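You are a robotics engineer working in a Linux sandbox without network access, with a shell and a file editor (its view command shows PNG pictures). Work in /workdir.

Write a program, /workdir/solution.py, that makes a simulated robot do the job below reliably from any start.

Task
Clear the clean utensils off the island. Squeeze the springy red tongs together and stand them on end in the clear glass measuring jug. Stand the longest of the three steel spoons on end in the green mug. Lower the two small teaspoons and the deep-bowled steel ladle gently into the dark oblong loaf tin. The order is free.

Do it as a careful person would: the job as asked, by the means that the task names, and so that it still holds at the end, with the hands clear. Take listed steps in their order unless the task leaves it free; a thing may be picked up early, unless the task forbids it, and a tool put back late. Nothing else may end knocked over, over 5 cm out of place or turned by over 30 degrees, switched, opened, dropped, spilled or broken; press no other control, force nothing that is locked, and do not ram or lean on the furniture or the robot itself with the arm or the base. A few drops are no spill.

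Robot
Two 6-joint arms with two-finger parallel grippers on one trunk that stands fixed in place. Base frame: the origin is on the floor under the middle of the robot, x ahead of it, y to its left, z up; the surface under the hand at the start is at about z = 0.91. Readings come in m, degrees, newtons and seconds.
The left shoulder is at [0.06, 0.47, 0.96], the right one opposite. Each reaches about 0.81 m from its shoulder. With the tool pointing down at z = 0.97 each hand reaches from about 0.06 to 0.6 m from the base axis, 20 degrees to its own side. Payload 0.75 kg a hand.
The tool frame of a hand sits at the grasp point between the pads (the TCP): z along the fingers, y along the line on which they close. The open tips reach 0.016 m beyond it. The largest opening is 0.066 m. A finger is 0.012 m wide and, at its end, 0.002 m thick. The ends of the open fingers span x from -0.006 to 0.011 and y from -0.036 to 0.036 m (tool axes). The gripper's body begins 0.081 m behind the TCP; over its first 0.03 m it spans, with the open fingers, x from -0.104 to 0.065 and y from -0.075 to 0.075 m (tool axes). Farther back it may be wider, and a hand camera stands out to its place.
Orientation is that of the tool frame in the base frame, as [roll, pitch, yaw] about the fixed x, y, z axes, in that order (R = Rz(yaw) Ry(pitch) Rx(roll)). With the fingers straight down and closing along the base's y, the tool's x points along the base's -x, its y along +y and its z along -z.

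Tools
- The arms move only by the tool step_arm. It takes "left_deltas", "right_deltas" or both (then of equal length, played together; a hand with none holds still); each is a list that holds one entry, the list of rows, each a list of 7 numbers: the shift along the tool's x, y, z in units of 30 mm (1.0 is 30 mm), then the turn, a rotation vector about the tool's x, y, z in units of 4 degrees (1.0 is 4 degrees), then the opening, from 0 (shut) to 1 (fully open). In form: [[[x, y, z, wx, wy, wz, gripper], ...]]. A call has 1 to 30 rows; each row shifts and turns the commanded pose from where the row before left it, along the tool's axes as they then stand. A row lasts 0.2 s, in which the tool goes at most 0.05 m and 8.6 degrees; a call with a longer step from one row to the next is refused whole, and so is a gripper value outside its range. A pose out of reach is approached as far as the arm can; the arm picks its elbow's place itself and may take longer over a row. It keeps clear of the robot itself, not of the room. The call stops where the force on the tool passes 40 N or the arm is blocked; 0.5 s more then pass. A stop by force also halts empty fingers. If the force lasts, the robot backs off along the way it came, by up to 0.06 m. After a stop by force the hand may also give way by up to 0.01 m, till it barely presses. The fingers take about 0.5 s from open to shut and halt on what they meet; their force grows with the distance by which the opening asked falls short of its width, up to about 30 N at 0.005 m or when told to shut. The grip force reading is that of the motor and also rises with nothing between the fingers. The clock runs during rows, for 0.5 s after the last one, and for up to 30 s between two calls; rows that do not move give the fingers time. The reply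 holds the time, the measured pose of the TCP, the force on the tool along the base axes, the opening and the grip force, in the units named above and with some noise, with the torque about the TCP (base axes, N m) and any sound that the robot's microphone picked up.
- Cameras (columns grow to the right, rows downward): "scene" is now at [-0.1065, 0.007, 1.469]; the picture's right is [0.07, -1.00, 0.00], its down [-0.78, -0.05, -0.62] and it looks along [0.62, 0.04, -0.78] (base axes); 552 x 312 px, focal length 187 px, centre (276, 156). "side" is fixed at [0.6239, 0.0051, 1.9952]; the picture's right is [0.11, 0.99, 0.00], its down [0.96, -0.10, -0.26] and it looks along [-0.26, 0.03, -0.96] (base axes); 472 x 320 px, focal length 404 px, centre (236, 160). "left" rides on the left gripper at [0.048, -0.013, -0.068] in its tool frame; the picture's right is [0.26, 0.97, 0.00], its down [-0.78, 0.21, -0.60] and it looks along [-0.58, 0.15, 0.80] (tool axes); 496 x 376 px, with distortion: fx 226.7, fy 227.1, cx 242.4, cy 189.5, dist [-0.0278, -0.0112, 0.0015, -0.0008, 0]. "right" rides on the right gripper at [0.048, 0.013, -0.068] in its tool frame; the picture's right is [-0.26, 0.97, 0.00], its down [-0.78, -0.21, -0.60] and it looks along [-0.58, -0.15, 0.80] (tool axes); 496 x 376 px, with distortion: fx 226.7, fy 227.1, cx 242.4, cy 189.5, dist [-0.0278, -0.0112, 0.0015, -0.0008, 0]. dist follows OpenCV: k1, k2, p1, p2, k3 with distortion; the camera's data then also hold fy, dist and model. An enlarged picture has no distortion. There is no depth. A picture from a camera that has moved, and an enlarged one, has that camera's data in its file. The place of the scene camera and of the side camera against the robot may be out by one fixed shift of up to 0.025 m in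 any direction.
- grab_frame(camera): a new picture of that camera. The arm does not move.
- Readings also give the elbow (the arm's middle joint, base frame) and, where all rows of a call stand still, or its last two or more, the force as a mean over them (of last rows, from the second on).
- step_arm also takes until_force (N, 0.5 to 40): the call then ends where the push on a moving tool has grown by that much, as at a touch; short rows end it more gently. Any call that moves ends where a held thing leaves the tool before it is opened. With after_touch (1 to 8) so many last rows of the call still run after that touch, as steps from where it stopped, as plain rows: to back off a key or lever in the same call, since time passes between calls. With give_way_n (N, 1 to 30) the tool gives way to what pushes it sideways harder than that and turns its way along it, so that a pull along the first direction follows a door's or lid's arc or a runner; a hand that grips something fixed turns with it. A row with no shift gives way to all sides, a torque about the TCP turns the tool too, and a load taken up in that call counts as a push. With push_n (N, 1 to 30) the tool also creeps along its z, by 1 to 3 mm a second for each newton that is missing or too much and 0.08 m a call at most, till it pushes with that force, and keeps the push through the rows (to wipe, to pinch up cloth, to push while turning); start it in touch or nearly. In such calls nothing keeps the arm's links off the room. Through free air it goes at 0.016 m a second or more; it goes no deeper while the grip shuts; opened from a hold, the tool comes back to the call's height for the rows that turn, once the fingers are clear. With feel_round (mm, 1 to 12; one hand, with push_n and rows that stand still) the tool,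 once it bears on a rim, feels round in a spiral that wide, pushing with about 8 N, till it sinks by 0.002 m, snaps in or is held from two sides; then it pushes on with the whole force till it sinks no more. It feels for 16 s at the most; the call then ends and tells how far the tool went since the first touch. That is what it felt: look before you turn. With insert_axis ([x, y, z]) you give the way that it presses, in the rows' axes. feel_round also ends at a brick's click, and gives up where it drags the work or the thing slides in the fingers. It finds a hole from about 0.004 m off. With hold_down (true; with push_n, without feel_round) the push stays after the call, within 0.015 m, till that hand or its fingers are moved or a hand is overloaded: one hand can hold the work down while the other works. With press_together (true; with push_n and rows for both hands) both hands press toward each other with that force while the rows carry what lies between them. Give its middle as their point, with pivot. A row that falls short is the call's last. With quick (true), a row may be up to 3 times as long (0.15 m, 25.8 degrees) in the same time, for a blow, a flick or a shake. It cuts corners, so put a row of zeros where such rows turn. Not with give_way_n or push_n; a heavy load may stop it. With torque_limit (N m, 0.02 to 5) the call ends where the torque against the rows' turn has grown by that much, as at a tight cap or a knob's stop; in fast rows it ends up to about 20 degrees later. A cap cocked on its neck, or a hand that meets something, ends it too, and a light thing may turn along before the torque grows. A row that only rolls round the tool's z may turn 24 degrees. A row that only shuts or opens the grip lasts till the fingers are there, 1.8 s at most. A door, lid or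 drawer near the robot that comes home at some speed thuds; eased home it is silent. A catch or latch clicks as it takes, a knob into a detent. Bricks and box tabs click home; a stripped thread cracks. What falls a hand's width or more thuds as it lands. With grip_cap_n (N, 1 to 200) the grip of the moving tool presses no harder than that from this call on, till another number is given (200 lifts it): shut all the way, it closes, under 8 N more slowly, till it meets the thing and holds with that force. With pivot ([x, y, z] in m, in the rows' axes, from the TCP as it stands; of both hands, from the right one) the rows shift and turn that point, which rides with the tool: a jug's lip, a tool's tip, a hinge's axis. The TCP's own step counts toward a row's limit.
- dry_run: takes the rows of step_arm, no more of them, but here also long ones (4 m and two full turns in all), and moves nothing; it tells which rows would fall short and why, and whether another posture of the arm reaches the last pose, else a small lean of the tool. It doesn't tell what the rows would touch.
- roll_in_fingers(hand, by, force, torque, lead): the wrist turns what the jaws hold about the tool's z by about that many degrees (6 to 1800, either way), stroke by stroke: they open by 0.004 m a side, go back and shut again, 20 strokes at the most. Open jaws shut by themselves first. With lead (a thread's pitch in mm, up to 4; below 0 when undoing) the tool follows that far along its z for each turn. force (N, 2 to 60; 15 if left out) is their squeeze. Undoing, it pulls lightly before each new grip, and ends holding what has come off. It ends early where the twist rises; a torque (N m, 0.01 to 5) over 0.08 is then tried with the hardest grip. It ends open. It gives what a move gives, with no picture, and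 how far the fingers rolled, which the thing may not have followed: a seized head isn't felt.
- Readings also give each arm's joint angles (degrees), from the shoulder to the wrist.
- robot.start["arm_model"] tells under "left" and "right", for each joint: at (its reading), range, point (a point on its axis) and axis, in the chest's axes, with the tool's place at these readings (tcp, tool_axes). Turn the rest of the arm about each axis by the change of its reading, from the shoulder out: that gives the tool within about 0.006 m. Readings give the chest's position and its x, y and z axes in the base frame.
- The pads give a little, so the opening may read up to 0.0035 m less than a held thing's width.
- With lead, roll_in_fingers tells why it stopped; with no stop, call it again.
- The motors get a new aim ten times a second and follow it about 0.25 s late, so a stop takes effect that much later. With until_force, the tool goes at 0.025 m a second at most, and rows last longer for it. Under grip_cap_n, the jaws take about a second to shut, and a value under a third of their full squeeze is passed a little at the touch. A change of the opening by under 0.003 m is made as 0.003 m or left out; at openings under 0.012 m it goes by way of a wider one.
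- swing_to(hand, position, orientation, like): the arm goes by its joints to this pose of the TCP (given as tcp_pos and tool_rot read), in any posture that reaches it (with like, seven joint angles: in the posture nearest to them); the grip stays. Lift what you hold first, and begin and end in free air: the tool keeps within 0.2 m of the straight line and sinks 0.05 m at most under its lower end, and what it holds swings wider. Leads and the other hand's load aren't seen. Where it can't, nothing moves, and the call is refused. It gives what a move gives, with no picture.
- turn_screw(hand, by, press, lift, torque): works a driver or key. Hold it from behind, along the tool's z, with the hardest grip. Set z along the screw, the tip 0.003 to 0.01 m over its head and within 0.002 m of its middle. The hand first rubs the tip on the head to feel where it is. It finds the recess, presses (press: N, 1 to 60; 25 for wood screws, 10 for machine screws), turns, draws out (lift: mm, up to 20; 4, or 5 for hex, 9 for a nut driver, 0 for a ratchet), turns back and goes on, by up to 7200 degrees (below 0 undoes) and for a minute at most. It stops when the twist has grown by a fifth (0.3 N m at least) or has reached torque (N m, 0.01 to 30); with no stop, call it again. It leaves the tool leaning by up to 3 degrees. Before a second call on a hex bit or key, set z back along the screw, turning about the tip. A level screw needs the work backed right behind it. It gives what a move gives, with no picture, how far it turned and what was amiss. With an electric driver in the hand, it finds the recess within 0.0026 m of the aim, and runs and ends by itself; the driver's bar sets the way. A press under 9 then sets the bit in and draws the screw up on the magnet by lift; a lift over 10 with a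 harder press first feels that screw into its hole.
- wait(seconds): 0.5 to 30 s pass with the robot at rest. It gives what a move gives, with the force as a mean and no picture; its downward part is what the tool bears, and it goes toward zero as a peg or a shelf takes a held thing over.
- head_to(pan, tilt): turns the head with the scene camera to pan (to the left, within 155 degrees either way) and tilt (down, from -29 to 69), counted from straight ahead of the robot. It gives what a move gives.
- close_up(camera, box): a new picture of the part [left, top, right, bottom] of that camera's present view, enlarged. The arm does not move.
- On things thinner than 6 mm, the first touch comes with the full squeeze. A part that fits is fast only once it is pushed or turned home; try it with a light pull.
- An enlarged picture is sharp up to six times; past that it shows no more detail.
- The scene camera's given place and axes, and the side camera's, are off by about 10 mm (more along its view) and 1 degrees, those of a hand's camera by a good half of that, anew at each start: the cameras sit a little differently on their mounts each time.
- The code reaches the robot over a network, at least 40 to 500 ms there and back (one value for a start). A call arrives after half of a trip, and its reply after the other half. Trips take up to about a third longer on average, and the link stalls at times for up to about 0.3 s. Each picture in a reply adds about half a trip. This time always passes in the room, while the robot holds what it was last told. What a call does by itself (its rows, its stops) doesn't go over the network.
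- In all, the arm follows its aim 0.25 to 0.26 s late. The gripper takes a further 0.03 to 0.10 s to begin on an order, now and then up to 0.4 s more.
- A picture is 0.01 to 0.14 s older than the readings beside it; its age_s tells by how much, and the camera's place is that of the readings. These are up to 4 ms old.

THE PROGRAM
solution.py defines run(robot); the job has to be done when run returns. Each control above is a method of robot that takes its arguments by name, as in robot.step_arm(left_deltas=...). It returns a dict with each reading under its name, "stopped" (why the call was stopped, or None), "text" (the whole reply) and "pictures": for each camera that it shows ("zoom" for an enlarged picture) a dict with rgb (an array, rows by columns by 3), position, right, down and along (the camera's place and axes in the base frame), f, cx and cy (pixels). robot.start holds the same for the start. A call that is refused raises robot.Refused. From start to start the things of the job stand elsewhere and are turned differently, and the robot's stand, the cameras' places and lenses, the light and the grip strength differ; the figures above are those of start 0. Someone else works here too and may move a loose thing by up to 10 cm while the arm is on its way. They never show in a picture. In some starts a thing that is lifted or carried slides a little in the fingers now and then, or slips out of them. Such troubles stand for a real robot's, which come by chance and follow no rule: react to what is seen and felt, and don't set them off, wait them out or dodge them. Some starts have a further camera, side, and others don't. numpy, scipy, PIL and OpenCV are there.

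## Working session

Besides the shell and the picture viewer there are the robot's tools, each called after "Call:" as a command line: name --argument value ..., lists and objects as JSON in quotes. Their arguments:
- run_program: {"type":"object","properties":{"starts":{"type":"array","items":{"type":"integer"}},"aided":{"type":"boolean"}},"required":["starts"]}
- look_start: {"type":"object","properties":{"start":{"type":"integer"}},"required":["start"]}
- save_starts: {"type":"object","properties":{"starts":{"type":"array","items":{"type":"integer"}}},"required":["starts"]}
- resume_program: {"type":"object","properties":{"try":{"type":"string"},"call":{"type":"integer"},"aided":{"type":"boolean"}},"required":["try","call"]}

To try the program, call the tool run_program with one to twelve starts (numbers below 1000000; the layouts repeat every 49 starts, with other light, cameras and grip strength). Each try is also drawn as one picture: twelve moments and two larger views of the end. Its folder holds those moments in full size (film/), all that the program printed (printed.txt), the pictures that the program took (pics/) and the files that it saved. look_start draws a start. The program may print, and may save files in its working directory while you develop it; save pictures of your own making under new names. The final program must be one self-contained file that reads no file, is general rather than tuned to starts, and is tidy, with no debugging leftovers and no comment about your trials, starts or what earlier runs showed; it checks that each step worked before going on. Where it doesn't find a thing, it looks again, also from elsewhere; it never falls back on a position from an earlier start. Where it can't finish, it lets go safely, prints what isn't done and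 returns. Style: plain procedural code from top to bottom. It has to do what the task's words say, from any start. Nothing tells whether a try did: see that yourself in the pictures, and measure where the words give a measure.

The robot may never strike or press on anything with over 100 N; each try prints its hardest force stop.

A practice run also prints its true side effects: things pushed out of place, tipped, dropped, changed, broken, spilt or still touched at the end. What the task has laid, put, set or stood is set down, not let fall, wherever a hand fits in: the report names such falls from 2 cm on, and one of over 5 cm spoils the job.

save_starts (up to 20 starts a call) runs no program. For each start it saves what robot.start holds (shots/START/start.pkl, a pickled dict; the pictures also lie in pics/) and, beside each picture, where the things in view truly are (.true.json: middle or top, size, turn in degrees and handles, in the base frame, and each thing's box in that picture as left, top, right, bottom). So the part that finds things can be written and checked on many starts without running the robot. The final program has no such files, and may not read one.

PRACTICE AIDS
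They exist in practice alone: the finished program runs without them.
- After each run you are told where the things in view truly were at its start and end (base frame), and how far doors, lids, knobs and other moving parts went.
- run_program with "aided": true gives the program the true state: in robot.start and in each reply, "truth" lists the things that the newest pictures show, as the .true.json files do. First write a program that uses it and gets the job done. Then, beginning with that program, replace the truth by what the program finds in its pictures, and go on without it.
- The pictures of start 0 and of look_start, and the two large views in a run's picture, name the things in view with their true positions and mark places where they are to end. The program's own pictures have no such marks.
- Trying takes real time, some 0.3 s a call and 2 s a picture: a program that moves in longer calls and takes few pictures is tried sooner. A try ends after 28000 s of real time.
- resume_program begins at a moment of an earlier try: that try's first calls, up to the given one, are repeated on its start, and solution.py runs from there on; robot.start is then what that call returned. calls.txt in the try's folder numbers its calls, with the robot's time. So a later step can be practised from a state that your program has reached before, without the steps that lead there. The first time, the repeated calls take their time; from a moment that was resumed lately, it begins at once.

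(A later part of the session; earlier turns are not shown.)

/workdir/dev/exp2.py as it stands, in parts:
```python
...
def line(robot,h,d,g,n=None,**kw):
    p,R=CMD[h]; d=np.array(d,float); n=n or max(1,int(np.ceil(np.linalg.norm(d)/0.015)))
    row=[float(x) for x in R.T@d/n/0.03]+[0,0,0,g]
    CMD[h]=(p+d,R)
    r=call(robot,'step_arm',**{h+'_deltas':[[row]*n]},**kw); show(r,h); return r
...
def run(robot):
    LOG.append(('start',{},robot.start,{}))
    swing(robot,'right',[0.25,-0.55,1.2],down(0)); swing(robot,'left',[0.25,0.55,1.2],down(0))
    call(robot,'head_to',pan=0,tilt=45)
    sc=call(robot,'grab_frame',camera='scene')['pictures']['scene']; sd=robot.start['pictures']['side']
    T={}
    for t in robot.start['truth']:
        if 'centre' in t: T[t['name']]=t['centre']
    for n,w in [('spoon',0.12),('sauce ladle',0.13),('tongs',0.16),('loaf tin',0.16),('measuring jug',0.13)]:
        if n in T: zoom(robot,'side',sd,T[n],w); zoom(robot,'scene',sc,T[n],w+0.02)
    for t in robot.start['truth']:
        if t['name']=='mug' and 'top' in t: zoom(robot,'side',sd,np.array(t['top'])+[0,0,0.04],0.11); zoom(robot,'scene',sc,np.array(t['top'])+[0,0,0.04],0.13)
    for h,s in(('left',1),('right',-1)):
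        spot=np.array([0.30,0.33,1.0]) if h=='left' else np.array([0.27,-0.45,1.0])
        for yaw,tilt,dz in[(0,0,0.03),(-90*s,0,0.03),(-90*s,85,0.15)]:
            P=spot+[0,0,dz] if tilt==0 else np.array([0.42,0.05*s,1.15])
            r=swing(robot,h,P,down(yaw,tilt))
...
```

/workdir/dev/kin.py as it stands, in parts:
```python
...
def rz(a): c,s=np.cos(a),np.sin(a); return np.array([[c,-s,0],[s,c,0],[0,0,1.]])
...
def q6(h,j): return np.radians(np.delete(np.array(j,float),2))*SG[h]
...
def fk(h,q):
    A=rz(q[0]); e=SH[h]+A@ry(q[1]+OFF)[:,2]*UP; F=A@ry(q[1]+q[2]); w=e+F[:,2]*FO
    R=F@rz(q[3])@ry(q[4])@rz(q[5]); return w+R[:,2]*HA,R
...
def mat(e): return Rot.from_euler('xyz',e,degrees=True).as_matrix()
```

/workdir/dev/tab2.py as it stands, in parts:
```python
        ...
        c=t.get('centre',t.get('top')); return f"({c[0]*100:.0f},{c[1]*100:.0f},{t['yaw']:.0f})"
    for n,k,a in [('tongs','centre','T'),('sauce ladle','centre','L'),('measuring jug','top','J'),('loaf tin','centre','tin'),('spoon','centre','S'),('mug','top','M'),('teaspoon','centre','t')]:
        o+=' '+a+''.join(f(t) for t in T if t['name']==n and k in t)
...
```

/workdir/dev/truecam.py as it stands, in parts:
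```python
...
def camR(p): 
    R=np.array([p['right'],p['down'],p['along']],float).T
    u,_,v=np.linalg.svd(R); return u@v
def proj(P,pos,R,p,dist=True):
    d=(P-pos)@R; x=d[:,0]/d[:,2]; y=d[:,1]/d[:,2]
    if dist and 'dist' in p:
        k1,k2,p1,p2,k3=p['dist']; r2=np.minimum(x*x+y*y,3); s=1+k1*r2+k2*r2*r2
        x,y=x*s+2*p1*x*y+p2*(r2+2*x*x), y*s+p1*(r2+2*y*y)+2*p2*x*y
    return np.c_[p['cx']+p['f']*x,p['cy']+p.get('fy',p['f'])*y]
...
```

View /workdir/dev/m.png

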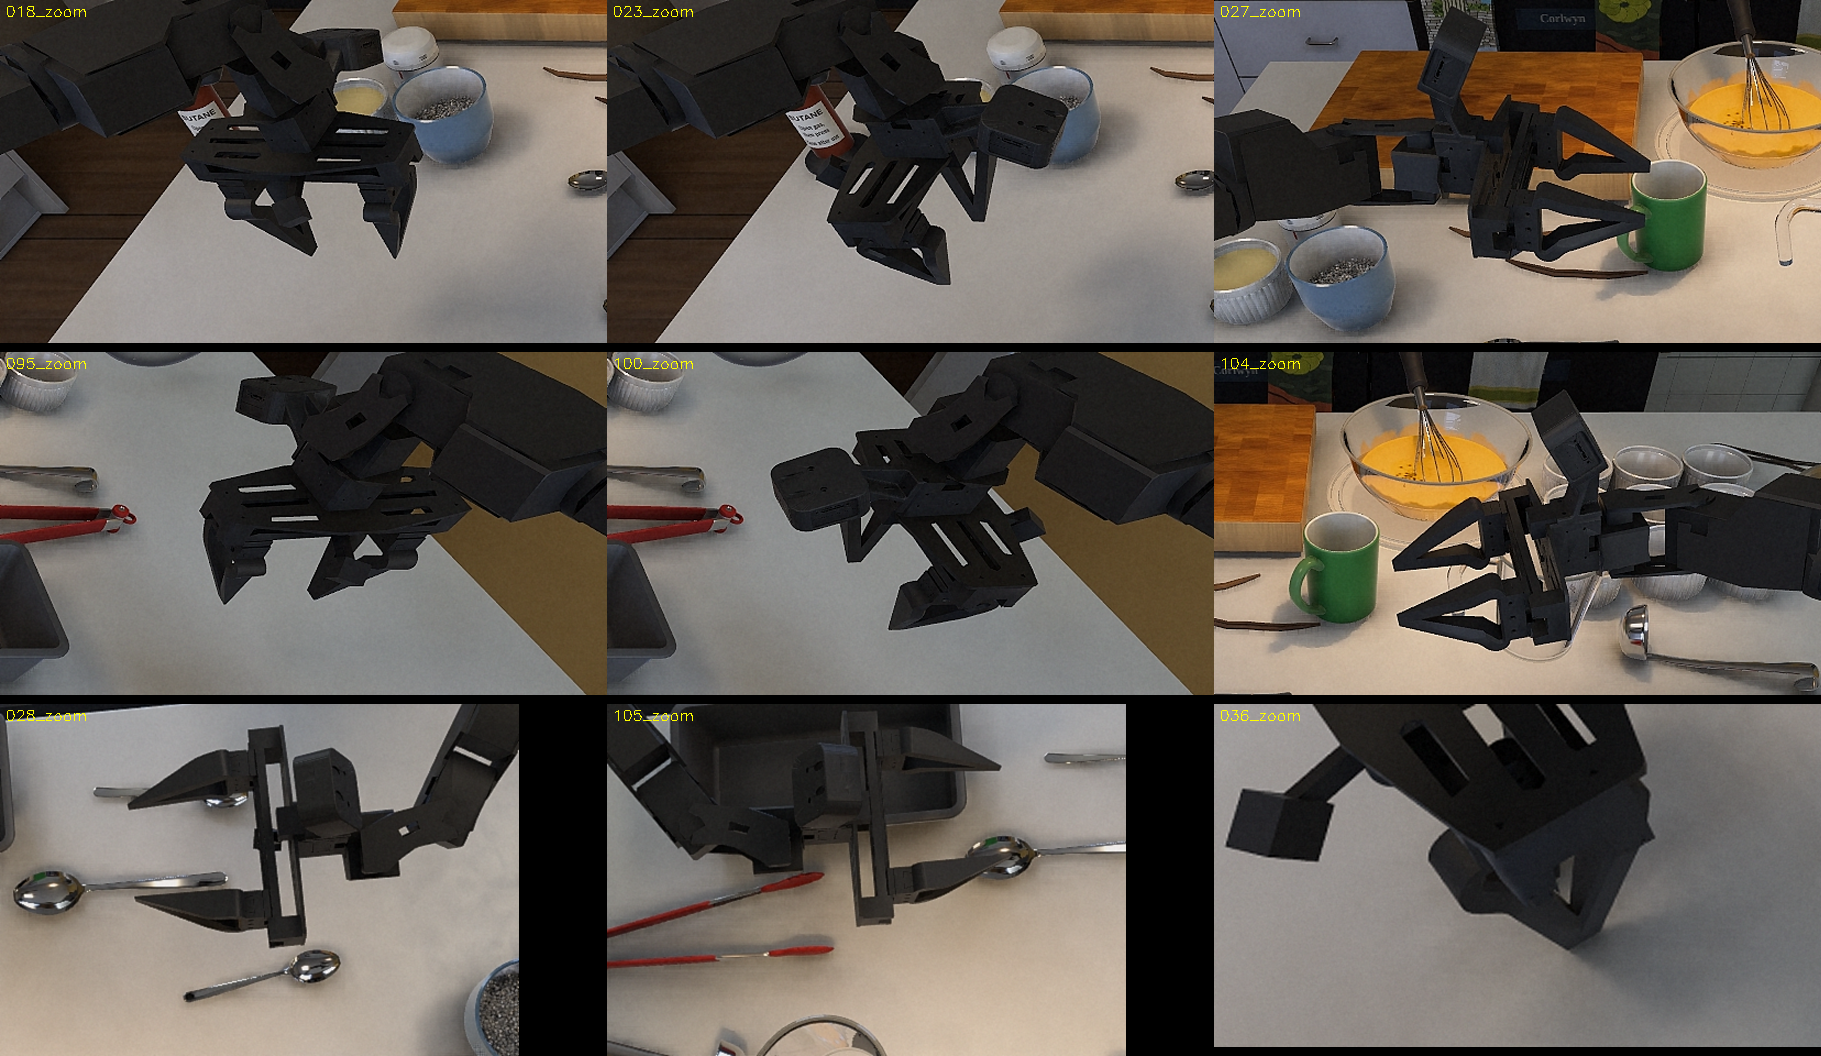

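```bash
cd /workdir && cat > dev/t2.py <<'E'
import sys; sys.path.insert(0,'dev')
from truecam import *
L=pickle.load(open('runs/005_start0/log.pkl','rb'))
Z=[l[2]['pictures']['zoom'] for l in L if l[0]=='close_up']
def back(p,uv,z):
    R=camR(p); uv=np.atleast_2d(uv).astype(float); d=np.c_[(uv[:,0]-p['cx'])/p['f'],(uv[:,1]-p['cy'])/p['f'],np.ones(len(uv))]@R.T
    return p['position']+d*((z-p['position'][2])/d[:,2])[:,None]
def rect(p,c,yaw,z,hx,hy,s=0.00033):
    xs=np.arange(-hx,hx,s); ys=np.arange(hy,-hy,-s); X,Y=np.meshgrid(xs,ys)
    P=Rot.from_euler('z',yaw,degrees=True).apply(np.c_[X.ravel(),Y.ravel(),0*X.ravel()])+[c[0],c[1],z]
    uv=proj(P,p['position'],camR(p),p).astype(np.float32).reshape(*X.shape,2)
    im=cv2.remap(p['rgb'][:,:,::-1].copy(),uv[...,0]-.5,uv[...,1]-.5,cv2.INTER_CUBIC)
    ov=im.copy()
    for k in range(-20,21):
        u=int((k*0.01+hx)/s); v=int((hy-k*0.01)/s)
        col=(255,0,0) if k%5==0 else (255,255,0)
        cv2.line(ov,(u,0),(u,im.shape[0]),col,1); cv2.line(ov,(0,v),(im.shape[1],v),col,1)
    return cv2.addWeighted(im,.7,ov,.3,0)
out=[]
a=back(Z[0],[[43,105],[411,77]],0.92); print('spoon',a,np.linalg.norm(a[0]-a[1])); d=a[0]-a[1]
out.append(rect(Z[0],a.mean(0),np.degrees(np.arctan2(d[1],d[0])),0.92,0.15,0.03))
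a=back(Z[1],[[486,157],[114,166]],0.92); d=a[0]-a[1]; print(a,np.linalg.norm(d))
out.append(rect(Z[1],a.mean(0),-90,0.92,0.15,0.03))
a=back(Z[2],[[404,133],[72,59]],0.93); d=a[0]-a[1]; print('ladle',a,np.linalg.norm(d))
out.append(rect(Z[2],a.mean(0),np.degrees(np.arctan2(d[1],d[0])),0.93,0.15,0.04))
a=back(Z[3],[[112,160],[488,205]],0.92); d=a[0]-a[1]; print('ladle',a,np.linalg.norm(d))
out.append(rect(Z[3],a.mean(0),72,0.92,0.15,0.07))
a=back(Z[4],[[421,48],[434,142],[10,164]],0.925); print('tongs',a); t=a[:2].mean(0); d=t-a[2]; print(np.linalg.norm(d),np.linalg.norm(a[0]-a[1]),np.degrees(np.arctan2(d[1],d[0])))
out.append(rect(Z[4],(t+a[2])/2,np.degrees(np.arctan2(d[1],d[0])),0.925,0.15,0.045))
cv2.imwrite('dev/m.png',np.vstack(out))
print('tin top',back(Z[7],[[103,55],[480,55],[535,205],[120,205]],0.98)); print('tin',back(Z[7],[[300,47],[300,53],[300,198],[300,211],[110,130],[119,130],[495,130],[505,130]],0.98))
print('tin foot',back(Z[7],[[130,238],[300,245],[465,243],[150,128],[425,126]],0.912))
print('jug rim',back(Z[8],[[163,205],[267,100],[160,2],[33,113]],1.028),'floor',back(Z[8],[[137,108],[203,42],[203,175]],0.917))
print('jug rim',back(Z[9],[[262,50],[370,120],[350,3],[497,62]],1.028),'foot',back(Z[9],[[262,225],[403,243],[335,272]],0.912),'in',back(Z[9],[[330,181],[270,215],[391,222]],0.917))
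print('mug',back(Z[10],[[135,92],[313,92],[224,181],[143,92],[305,92]],1.005))
E
python3 dev/t2.py
```

```text
spoon [[ 0.35019201 -0.06746735  0.92      ]
 [ 0.35549729  0.12356054  0.92      ]] 0.19110154837664015
[[ 0.39247633 -0.07589249  0.92      ]
 [ 0.38593037  0.11312893  0.92      ]] 0.1891347343311265
ladle [[ 0.52448872 -0.2674176   0.93      ]
 [ 0.46344703 -0.45266075  0.93      ]] 0.1950413023130991
ladle [[ 0.55444923 -0.27607115  0.92      ]
 [ 0.51742299 -0.4728067   0.92      ]] 0.2001894642996109
tongs [[ 0.35322483 -0.19286661  0.925     ]
 [ 0.41975607 -0.18747612  0.925     ]
 [ 0.40438086 -0.47402643  0.925     ]]
0.28441829529424506 0.06674926157358707 93.60638640640187
tin top [[ 0.35872534 -0.06661418  0.98      ]
 [ 0.35939273 -0.3196441   0.98      ]
 [ 0.24019189 -0.31238529  0.98      ]
 [ 0.2395504  -0.06846718  0.98      ]]
tin [[ 0.36639179 -0.20034087  0.98      ]
 [ 0.3608931  -0.19920785  0.98      ]
 [ 0.24473025 -0.17527204  0.98      ]
 [ 0.23567227 -0.17340561  0.98      ]
 [ 0.29518732 -0.06666204  0.98      ]
 [ 0.29520217 -0.07230222  0.98      ]
 [ 0.29582273 -0.30794038  0.98      ]
 [ 0.29583923 -0.31420745  0.98      ]]
tin foot [[ 0.25999084 -0.08226121  0.912     ]
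 [ 0.25506597 -0.19166131  0.912     ]
 [ 0.25683074 -0.29876325  0.912     ]
 [ 0.35043942 -0.10440415  0.912     ]
 [ 0.35276396 -0.30104235  0.912     ]]
jug rim [[ 0.59989803 -0.18749365  1.028     ]
 [ 0.55216811 -0.13013149  1.028     ]
 [ 0.49472056 -0.18371102  1.028     ]
 [ 0.54581339 -0.25323912  1.028     ]] floor [[ 0.54044506 -0.22197824  0.917     ]
 [ 0.50621269 -0.18119257  0.917     ]
 [ 0.58273845 -0.18556486  0.917     ]]
jug rim [[ 0.59641839 -0.13979195  1.028     ]
 [ 0.53414228 -0.18602221  1.028     ]
 [ 0.64264341 -0.19355425  1.028     ]
 [ 0.58553902 -0.2609609   1.028     ]] foot [[ 0.59309005 -0.15378199  0.912     ]
 [ 0.57720728 -0.2323527   0.912     ]
 [ 0.55201638 -0.18965164  0.912     ]] in [[ 0.62791255 -0.19761396  0.917     ]
 [ 0.59606946 -0.15813991  0.917     ]
 [ 0.58990975 -0.22687193  0.917     ]]
mug [[ 0.60488863 -0.01855565  1.005     ]
 [ 0.61342356  0.061598    1.005     ]
 [ 0.64755279  0.01727457  1.005     ]
 [ 0.60527222 -0.01495324  1.005     ]
 [ 0.61303996  0.05799559  1.005     ]]
```

View /workdir/dev/m.png

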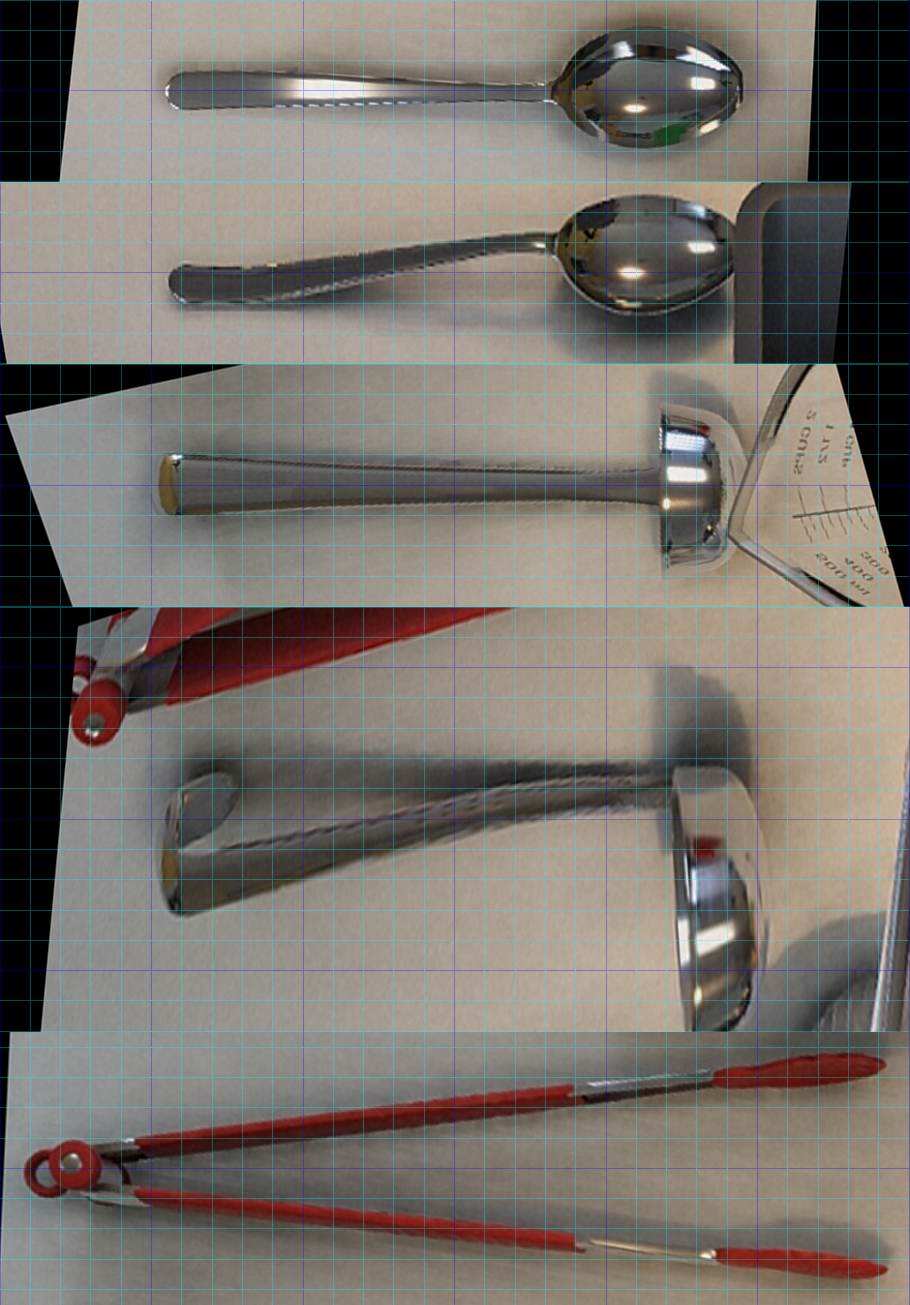

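```bash
cd /workdir && cat > dev/vis0.py <<'E'
import numpy as np, cv2
from scipy.spatial.transform import Rotation as Rot
TABLE=0.91
EDGE,BUSY,TINT=-1,8,9
def part(points,channel,weight,closed=False):
    p=np.asarray(points,float)
    t=(np.roll(p,-1,0)-np.roll(p,1,0)) if closed else (np.gradient(p,axis=0) if len(p)>1 else p*0+1)
    return np.c_[p,t,np.full(len(p),channel),np.full(len(p),weight/len(p))]
def ring(rx,ry,z,n=24,x=0,a=0,b=360):
    t=np.radians(np.linspace(a,b,n,endpoint=b-a<360)); return np.c_[x+rx*np.cos(t),ry*np.sin(t),np.full(n,z)]
def strip(x,half,z,w):
    return [part(np.c_[x,s*half,z],EDGE,w/2) for s in(-1,1)]+[part(np.c_[x,s*(half+0.009),z],BUSY,-w/3) for s in(-1,1)]
def spoon_model(k):
    x=np.linspace(-0.088,0.027,10); half=np.interp(x,[-0.08,0.029],[0.006,0.0026]); z=np.interp(x,[-0.075,-0.05,-0.026,0,0.027],[0.0025,0.0045,0.008,0.013,0.0165])
    m=strip(x*k,half*k,z*k,0.5)
    m+=[part(np.array([[-0.0945,-0.002,0.003],[-0.0945,0.002,0.003]])*k,EDGE,0.08),part([[-0.0945*k-0.009,0,0.003]],BUSY,-0.08)]
    m+=[part(ring(0.031,0.0195,0.013,16,0.0635,-150,150)*k,EDGE,0.42),part(ring(0.031*k+0.009,0.0195*k+0.01,0.011*k,10,0.0635*k,-140,140),BUSY,-0.25)]
    return np.vstack(m)
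def ladle_model():
    x=np.linspace(-0.092,0.05,12); half=np.interp(x,[-0.095,-0.03,0.02],[0.01,0.007,0.0055]); z=np.interp(x,[-0.095,-0.039,0,0.03,0.066],[0.032,0.019,0.010,0.004,0.002])
    m=strip(x,half,z,0.55)
    m+=[part([[-0.099,-0.006,0.028],[-0.099,0.006,0.028]],EDGE,0.07),part([[-0.112,0,0.025]],BUSY,-0.07)]
    c=ring(0.028,0.028,0,12,0,-140,140); m+=[part(np.c_[0.069+0*c[:,0],c[:,1],0.03+c[:,0]],EDGE,0.28)]
    m+=[part([[0.08,0,0.03],[0.08,0.012,0.035],[0.08,-0.012,0.035],[0.08,0,0.045]],BUSY,0.1)]
    return np.vstack(m)
def tongs_model():
    m=[]
    for s in(-1,1):
        def arm(x,off=0): return np.c_[x,s*(np.interp(x,[-0.127,0.142],[0.0065,0.0345])+off),np.full(len(x),0.015)]
        m+=[part(arm(np.linspace(-0.1,0.037,9)),TINT,0.27),part(arm(np.linspace(0.089,0.138,5)),TINT,0.19),part(arm(np.array([0.045,0.063,0.081,0.148])),TINT,-0.12),part(arm(np.linspace(-0.1,0.13,6),0.028),TINT,-0.1)]
    m+=[part([[-0.127,0,0.026],[-0.137,0,0.015]],TINT,0.08)]
    return np.vstack(m)
def box_ring(a,b,z,n=6):
    u=np.linspace(-0.85,0.85,n); o=np.ones(n)
    return [np.c_[a*u,s*b*o,z*o] for s in(-1,1)]+[np.c_[s*a*o,b*u,z*o] for s in(-1,1)]
def tin_model():
    m=[part(p,EDGE,0.15) for p in box_ring(0.125,0.065,0.07)]+[part(p,TINT,0.1) for p in box_ring(0.119,0.059,0.07)]+[part(p,TINT,-0.08) for p in box_ring(0.132,0.072,0.07)]
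    return np.vstack(m)
def view(p):
    rgb=p['rgb']; f=p['f']
    if 'dist' in p:
        K=np.array([[f,0,p['cx']-.5],[0,p['fy'],p['cy']-.5],[0,0,1]]); N=K.copy(); N[1,1]=f
        rgb=cv2.undistort(rgb,K,np.array(p['dist'],float),None,N)
    R=Rot.from_matrix(np.array([p['right'],p['down'],p['along']]).T).as_matrix()
    return dict(rgb=rgb,eye=np.array(p['position'],float),R=R,f=f,c=np.array([p['cx'],p['cy']]))
def project(v,P):
    d=(np.asarray(P)-v['eye'])@v['R']; return v['c']+v['f']*d[...,:2]/np.maximum(d[...,2:],1e-3)
def cues(v,tint,sigma=1.0):
    rgb=v['rgb'].astype(np.float32)
    g=cv2.GaussianBlur(rgb.mean(2),(0,0),sigma); ref=cv2.dilate(g,np.ones((7,7)))+12
    gx=cv2.Sobel(g,cv2.CV_32F,1,0)/8/ref*sigma; gy=cv2.Sobel(g,cv2.CV_32F,0,1)/8/ref*sigma
    mag=np.hypot(gx,gy); ang=np.arctan2(gy,gx)+np.pi/2
    e=np.maximum(mag-0.008,0); e=e/(e+0.025)*1.2
    M=[e*np.cos(ang-k*np.pi/8)**4 for k in range(8)]+[e]
    s=cv2.GaussianBlur(rgb,(0,0),0.8); r,gr,b=s[...,0],s[...,1],s[...,2]
    if tint=='red': t=((r-np.maximum(gr,b))/(r+10)-0.25)/0.2*((gr-b)/(r+10)<0.15)
    elif tint=='dark': t=(0.55-g/np.percentile(g,85))/0.15
    else: t=g*0
    return np.array(M+[np.clip(t,0,1)],np.float32)
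def widen(M,r):
    if r<1: return np.array([cv2.GaussianBlur(m,(0,0),0.7) for m in M])
    k=cv2.getStructuringElement(cv2.MORPH_ELLIPSE,(2*int(r)+1,)*2)
    return np.array([cv2.GaussianBlur(m if i==BUSY else cv2.dilate(m,k),(0,0),0.5+0.6*r) for i,m in enumerate(M)])
def score(v,M,seen,model,R,t):
    A=np.swapaxes(v['R'].T@R,1,2).astype(np.float32); m=model.astype(np.float32)
    d=m[:,:3]@A+((t-v['eye'])@v['R']).astype(np.float32)[:,None]; g=m[:,3:6]@A
    z=np.maximum(d[...,2],1e-3); x=d[...,0]/z; y=d[...,1]/z
    k=np.rint(np.arctan2(g[...,1]-y*g[...,2],g[...,0]-x*g[...,2])*(8/np.pi)).astype(np.int32)&7
    k=np.where(m[:,6]<0,k,m[:,6].astype(np.int32)); H,W=seen.shape
    u=np.clip(x*v['f']+v['c'][0],0,W-1).astype(np.int32); w=np.clip(y*v['f']+v['c'][1],0,H-1).astype(np.int32)
    s=seen[w,u]; wt=m[:,7]; up=np.maximum(wt,0)
    return (M[k,w,u]*s)@wt+0.3*(1-s)@up, s@up
MOD={'spoon':spoon_model(1),'teaspoon':spoon_model(0.74),'sauce ladle':ladle_model(),'tongs':tongs_model(),'loaf tin':tin_model()}
E
cat > dev/t3.py <<'E'
import sys; sys.path.insert(0,'dev')
from vis0 import *; from kin import *
import pickle
np.set_printoptions(precision=1,suppress=True,linewidth=200)
rng=np.random.default_rng(0)
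def world(things):
    out={}
    for t in things:
        if t['name'] in MOD and 'centre' in t:
            R=rz(np.radians(t['yaw'])); c=np.array([*t['centre'][:2],TABLE])
            if t['name']=='tongs':
                R=rz(np.radians(t['yaw'])); c=c+R@[-0.0075,-0.0145,0]
            m=MOD[t['name']].copy(); m[:,:3]=m[:,:3]@R.T+c; m[:,3:6]=m[:,3:6]@R.T
            out.setdefault({'tongs':'red','loaf tin':'dark'}.get(t['name'],'none'),[]).append(m)
    return {k:np.vstack(x) for k,x in out.items()}
def fitview(v,Wd,hand):
    g=v['rgb'].mean(2); seen=np.ones(g.shape,np.float32)
    if hand:
        m=np.zeros(g.shape,np.uint8)
        P=np.array([[0,85],[160,88],[160,135],[0,376]]); Q=np.array([[330,135],[496,230],[496,376],[360,376],[312,165]])
        for A in(P,Q):
            A=A.copy()
            if hand=='right': A[:,0]=485-A[:,0]; A[:,1]+=8
            cv2.fillPoly(m,[A],1)
        seen=1-cv2.dilate(m,np.ones((15,15))).astype(np.float32)
    seen[:3]=0;seen[-3:]=0;seen[:,:3]=0;seen[:,-3:]=0
    C={k:cues(v,k) for k in Wd}
    X=np.zeros((1,6)); sd=np.r_[[0.012]*3,[0.06]*3]
    for r,n,sh in[(6,8000,1),(4,5000,.35),(2,4000,.2),(1,4000,.1),(0,3000,.05),(0,3000,.025),(0,3000,.012)]:
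        Y=X[rng.integers(len(X),size=n)]+rng.normal(size=(n,6))*sd*sh; Y[:len(X)]=X
        Rm=Rot.from_rotvec(-Y[:,3:]).as_matrix(); t=v['eye']-np.einsum('nij,nj->ni',Rm,v['eye']+Y[:,:3])
        S=sum(score(v,widen(C[k],r),seen,Wd[k],Rm,t)[0] for k in Wd)
        X=Y[np.argsort(-S)[:30]]
    return X[:10].mean(0),S.max()
if __name__=='__main__':
  ims=[]
  for s in(0,3):
    L=pickle.load(open(f'runs/005_start{s}/log.pkl','rb')); Wd=world(L[0][2]['truth'])
    for i,l in enumerate(L):
        if l[0]=='grab_frame':
            h=l[1]['camera']; v=view(l[2]['pictures'][h])
            if h=='scene': continue
            r=[x[2] for x in L[:i] if h+'_tcp_pos' in x[2]][-1]; R=mat(r[h+'_tool_rot']); p=np.array(r[h+'_tcp_pos'])
            if p[2]<1.05 or R[2,2]>-0.9: continue
            x,S=fitview(v,Wd,h); dR=Rot.from_rotvec(x[3:]).as_matrix()
            tcp=v['eye']+x[:3]+dR@(p-v['eye'])
            print(s,h,np.degrees(q6(h,r[h+'_joint angles'])),'S%.2f'%S,'dtcp',(tcp-p)*1000,'rot base',np.degrees(x[3:]),'tool',np.degrees(R.T@x[3:]))
            v2=dict(v,eye=v['eye']+x[:3],R=dR@v['R']); im=v['rgb'][:,:,::-1].copy()
            for m in Wd.values():
                for vv,col in((v,(0,0,255)),(v2,(0,255,0))):
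                    for u in project(vv,m[m[:,7]>0,:3]):
                        if abs(u).max()<2000: cv2.circle(im,tuple(int(a) for a in u),1,col,-1)
            ims.append(im)
  cv2.imwrite('dev/m.png',np.vstack([np.hstack(ims[i:i+3]) for i in(0,3,6)]))
E
time python3 dev/t3.py
```

```text
0 left [-42.8   8.1  73.   -0.   99.6   2.1] S2.47 dtcp [17.  -1.6 -3.6] rot base [-0.4  2.8 -1.8] tool [2.2 1.7 1.9]
0 left [-53.6  24.2  50.7  -1.6  91.5   6. ] S2.87 dtcp [11.  -4.6 -4.5] rot base [ 0.1  0.9 -1.5] tool [1.1 0.6 1.3]
0 left [-53.8  26.4  43.3  -1.4  96.4  95.5] S2.71 dtcp [-6.7 -3.6 -3.8] rot base [ 0.7  0.9 -1.2] tool [ 1.1 -0.7  1.1]
0 left [-29.6  14.6  62.9  -0.2  94.8 -89.3] S1.95 dtcp [-0.3  7.7 -2.9] rot base [ 2.2 -1.7 -3.7] tool [ 0.3 -2.2  4. ]
0 left [-29.5  14.5  62.9  -0.   94.9  90.3] S3.28 dtcp [-1.  -8.9 -5.6] rot base [ 0.4  1.7 -1.4] tool [ 1.7 -0.6  1.3]
0 left [-36.8 -18.5  85.9   2.3  94.7  -6.6] S2.47 dtcp [21.3 -3.   6.8] rot base [ 1.7  2.6 -1.9] tool [0.4 3.  1.8]
0 right [42.9  8.2 72.9  0.  99.8 -2.2] S2.70 dtcp [13.4 12.9  7.4] rot base [-4.8 -5.3 -3.1] tool [ 7.1 -0.4  3.2]
0 right [53.7 24.5 50.4  1.6 91.4 -5.7] S2.56 dtcp [ 9.8 15.3  3.8] rot base [-2.3 -4.7 -4. ] tool [ 6.  -0.4  2.6]
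0 right [53.8 26.7 42.6  1.8 96.7 84. ] S2.56 dtcp [13.4  9.7  8.2] rot base [-3.3 -3.3 -4.9] tool [ 1.2 -5.6  3.7]
0 right [ 29.4  14.7  62.8   0.1  95.  -90.6] S2.65 dtcp [-0.2 13.   4.3] rot base [-5.2 -5.7 -3.2] tool [2.3 7.7 2.2]
0 right [29.4 14.5 63.1  0.1 94.8 89.2] S2.55 dtcp [10.2  3.1  8.1] rot base [-6.3 -3.9 -3.7] tool [-0.2 -7.8  2.7]
0 right [ 36.8 -18.6  85.8  -2.2  94.9   6.4] S2.93 dtcp [10.9  2.4 14.2] rot base [-3.3 -5.  -4.3] tool [ 6.5 -2.7  2.4]
3 left [-42.7   8.2  73.   -0.1  99.8   2.4] S2.26 dtcp [ 6.5  5.9 -0.7] rot base [ 3.4  0.3 -2.7] tool [-2.2  2.6  2.7]
3 left [-53.8  24.3  50.7  -1.4  91.5   5.7] S3.05 dtcp [ 2.5  4.4 -6. ] rot base [ 3.2 -1.9 -1.9] tool [-2.7  1.8  2.6]
3 left [-53.9  26.4  43.1  -1.5  96.5  95.4] S2.47 dtcp [ 6.9  7.6 -1.5] rot base [ 2.6 -0.9 -2.3] tool [1.8 1.5 2.8]
3 left [-29.5  14.9  62.8  -0.4  94.9 -89.1] S2.07 dtcp [ 5.6  0.1 -5.2] rot base [ 4.6  2.  -2.2] tool [-4.1 -2.6  2.6]
3 left [-29.4  14.6  62.9  -0.1  94.9  90.4] S2.91 dtcp [ 4.8  3.7 -5.9] rot base [ 3.1  0.3 -2. ] tool [1.8 2.3 2.3]
3 left [-37.  -18.4  85.7   2.5  94.8  -6.6] S2.21 dtcp [ 3.5  0.1 -9.7] rot base [ 4.5 -1.2 -1.1] tool [-4.   1.1  2.4]
3 right [42.8  8.1 72.9  0.1 99.7 -2.5] S2.39 dtcp [ 2.2 -7.8 23.3] rot base [-5.  -2.8  4.8] tool [ 5.5  1.6 -4.8]
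3 right [53.7 24.3 50.5  1.6 91.3 -6. ] S2.63 dtcp [ 0.2 -0.7  7.8] rot base [-5.3 -4.9  2.7] tool [ 6.   2.2 -4.3]
3 right [53.7 26.4 43.   1.8 96.5 84.1] S2.44 dtcp [-5.7 10.5  5.6] rot base [-6.8 -7.2  1.7] tool [ 2.3 -8.9 -4. ]
3 right [ 29.6  14.7  63.    0.2  94.7 -90.2] S2.53 dtcp [-2.1 -2.6 18. ] rot base [-8.1 -3.8  2.9] tool [-0.7  8.5 -4. ]
3 right [29.4 14.5 62.9  0.2 95.  89.2] S2.35 dtcp [-3.6  3.5 11.4] rot base [-7.9 -4.7  2.4] tool [-0.1 -8.8 -3.6]
3 right [ 36.7 -18.4  85.7  -1.8  94.8   6.4] S2.61 dtcp [ 2.9 -4.1 23.8] rot base [-7.3 -2.8  2. ] tool [ 6.8  1.2 -4.3]
real	0m30.089s
user	0m42.958s
sys	0m3.441s
```

View /workdir/dev/m.png

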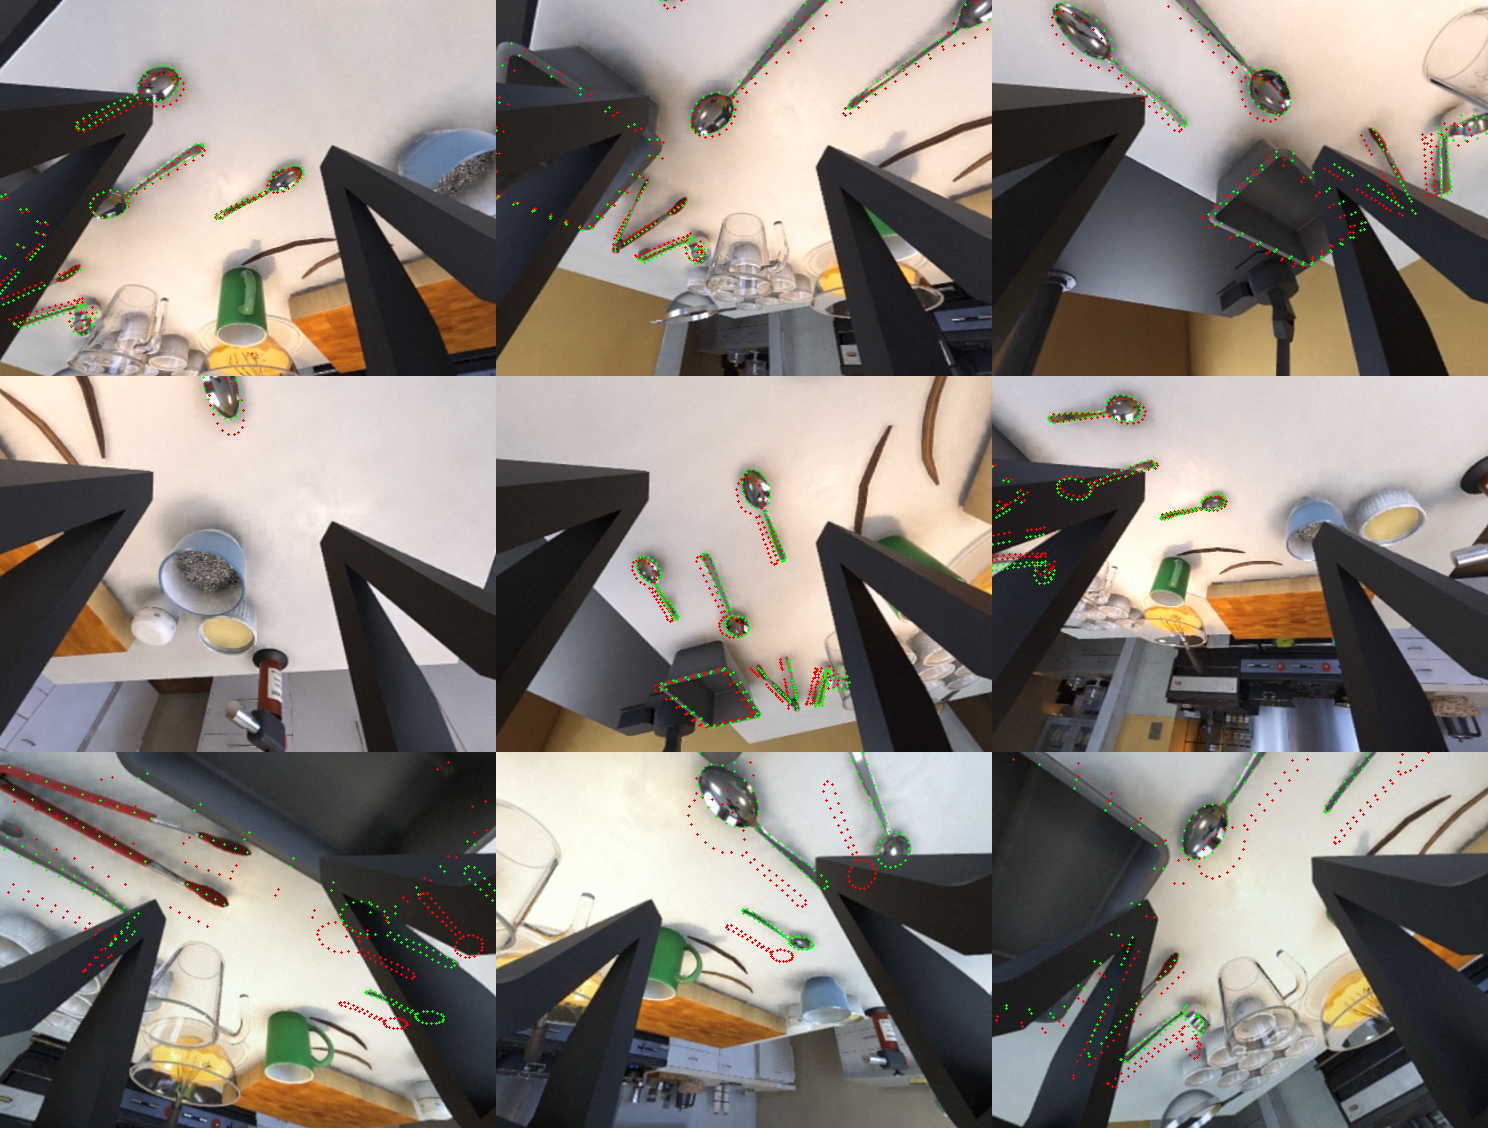

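```bash
cd /workdir && cat > dev/t4.py <<'E'
import sys; sys.path.insert(0,'dev')
from t3 import *
from scipy.optimize import least_squares
def seenmask(v,hand):
    g=v['rgb'].mean(2); seen=np.ones(g.shape,np.float32)
    if hand:
        m=np.zeros(g.shape,np.uint8)
        P=np.array([[0,85],[160,88],[160,135],[0,376]]); Q=np.array([[330,135],[496,230],[496,376],[360,376],[312,165]])
        for A in(P,Q):
            A=A.copy()
            if hand=='right': A[:,0]=485-A[:,0]; A[:,1]+=8
            cv2.fillPoly(m,[A],1)
        seen=1-cv2.dilate(m,np.ones((15,15))).astype(np.float32)
    seen[:3]=0;seen[-3:]=0;seen[:,:3]=0;seen[:,-3:]=0
    return seen
def fixedcam(vs,Wd):
    C=[{k:cues(v,k) for k in Wd} for v in vs]; S_=[seenmask(v,None) for v in vs]; e=vs[0]['eye']; piv=np.array([0.45,-0.1,0.92])
    X=np.zeros((1,6)); sd=np.r_[[0.015]*3,[0.015]*3]
    for r,n,sh in[(20,4000,1),(10,3000,.5),(5,3000,.3),(2,3000,.15),(1,3000,.08),(0,3000,.04),(0,3000,.02),(0,3000,.01)]:
        Y=X[rng.integers(len(X),size=n)]+rng.normal(size=(n,6))*sd*sh*[1,1,1,2,2,2]; Y[:len(X)]=X
        Rm=Rot.from_rotvec(Y[:,3:]).as_matrix(); t=piv+Y[:,:3]-Rm@piv
        S=sum(score(v,widen(c[k],r),s,Wd[k],Rm,t)[0] for k in Wd for v,c,s in zip(vs,C,S_))
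        X=Y[np.argsort(-S)[:20]]
    x=X[:5].mean(0); Rm=Rot.from_rotvec(x[3:]).as_matrix(); t=piv+x[:3]-Rm@piv
    return Rm.T,-Rm.T@t
for s in(0,3):
    L=pickle.load(open(f'runs/005_start{s}/log.pkl','rb')); Wd=world(L[0][2]['truth'])
    if s==0:
      cor={}
      for cam in('scene','side'):
        vs=[view(l[2]['pictures']['zoom']) for l in L[:17] if l[0]=='close_up' and l[1]['camera']==cam][:4]
        cor[cam]=fixedcam(vs,Wd); A,b=cor[cam]; print(cam,(A@vs[0]['eye']+b-vs[0]['eye'])*1000,np.degrees(Rot.from_matrix(A).as_rotvec()))
      def tri(i,a,b):
        Ms=0;rh=0
        for cam,j,uv in(('scene',i+1,a),('side',i+2,b)):
            v=view(L[j][2]['pictures']['zoom']); A,bb=cor[cam]; e=A@v['eye']+bb; d=A@v['R']@np.r_[(np.array(uv)-v['c'])/v['f'],1]; d/=np.linalg.norm(d)
            M=np.eye(3)-np.outer(d,d); Ms=Ms+M; rh=rh+M@e
        return np.linalg.solve(Ms,rh)
      f=lambda u,v,c,r:((u-607*c)/1.1,(v-352*r)/1.1)
      TIPS={}
      for h,i,prs in(('left',25,[(f(1650,164,2,0),f(128,804,0,2)),(f(1646,217,2,0),f(136,899,0,2))]),('right',89,[(f(1394,563,2,1),f(1003,856,1,2)),(f(1399,619,2,1),f(1000,767,1,2))])):
        r=L[i][2]; R=mat(r[h+'_tool_rot']); p=np.array(r[h+'_tcp_pos'])
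        if h=='left': prs=[(prs[0][0],prs[1][1]),(prs[1][0],prs[0][1])]
        T=np.array([tri(i,*x) for x in prs]); d=T[0]-T[1]; TIPS[h]=(q6(h,r[h+'_joint angles']),T)
        print(h,'tips mid err',(T.mean(0)-(p+R@[0.0025,0,0.016]))*1000,'gap',np.linalg.norm(d)*1000,'y axis in tool',R.T@d/np.linalg.norm(d)*57)
    for h in('left','right'):
        O=[]
        for i,l in enumerate(L):
            if l[0]=='grab_frame' and l[1]['camera']==h:
                v=view(l[2]['pictures'][h]); r=[x[2] for x in L[:i] if h+'_tcp_pos' in x[2]][-1]; R=mat(r[h+'_tool_rot']); p=np.array(r[h+'_tcp_pos'])
                if p[2]<1.05 or R[2,2]>-0.9: continue
                x,S=fitview(v,Wd,h); O.append((v,q6(h,r[h+'_joint angles']),x))
        def pred(z,v,q):
            p0,R0=fk(h,q); p1,R1=fk(h,q+z[:6]); dR=R1@R0.T
            return p1+dR@(v['eye']-p0)+R1@z[6:9], dR@Rot.from_rotvec(R0@z[9:12]).as_matrix()
        def res(z):
            o=[z[:6]/0.07,z[6:9]/0.004,z[9:]/0.008]
            for v,q,x in O:
                e,dR=pred(z,v,q); o+=[(e-v['eye']-x[:3])/0.004,(Rot.from_matrix(dR).as_rotvec()-x[3:])/0.015]
            return np.concatenate(o)
        z=least_squares(res,np.zeros(12),loss='soft_l1').x
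        print(s,h,'dq',np.degrees(z[:6]),'mount',z[6:9]*1000,np.degrees(z[9:])); rr=res(z)[12:].reshape(-1,6); print(' rms mm,deg',np.sqrt((rr**2).mean(0))*[4,4,4,.86,.86,.86])
        if s==0:
            q,T=TIPS[h]; p,R=fk(h,q+z[:6]); print('  tips err with offsets',(T.mean(0)-(p+R@[0.0025,0,0.016]))*1000)
E
time python3 dev/t4.py
```

```text
scene [ 1.6 25.1 -1.1] [-0.9  0.2 -0.7]
side [-19.3  43.6  -1.9] [-2.1 -2.8  0.7]
left tips mid err [-7.7  6.1  8.9] gap 68.1945023233644 y axis in tool [-0.9 57.   0.8]
right tips mid err [-25.8  20.5 -21.3] gap 67.23519937696823 y axis in tool [ -1.4 -57.   -1.2]
0 left dq [ 1.   2.3 -2.4 -1.2  1.7  2.4] mount [-4.5  2.7 -0.8] [ 0.1 -0.3  0. ]
 rms mm,deg [5.5 5.1 1.7 1.8 0.9 0.8]
  tips err with offsets [-19.7   6.2   8.1]
0 right dq [ 3.2  2.5 -4.  -7.3  1.2  5.2] mount [-5.3  3.8 -2.1] [ 0.4 -0.1  0. ]
 rms mm,deg [5.3 4.7 2.6 0.8 0.7 0.5]
  tips err with offsets [-5.2 -3.3 -3.8]
3 left dq [-0.6  0.6  0.3  2.7  0.5  2.1] mount [ 2.3  1.4 -0.6] [ 0.  -0.1  0. ]
 rms mm,deg [5.9 4.5 4.3 0.5 1.2 0.6]
3 right dq [ 3.1  3.4 -7.2 -7.8  5.5 -2.4] mount [ 2.4  5.8 -1.5] [ 0.2 -0.  -0.1]
 rms mm,deg [5.7 8.7 4.6 0.8 1.7 0.9]
real	0m41.511s
user	0m57.978s
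sys	0m4.336s
```

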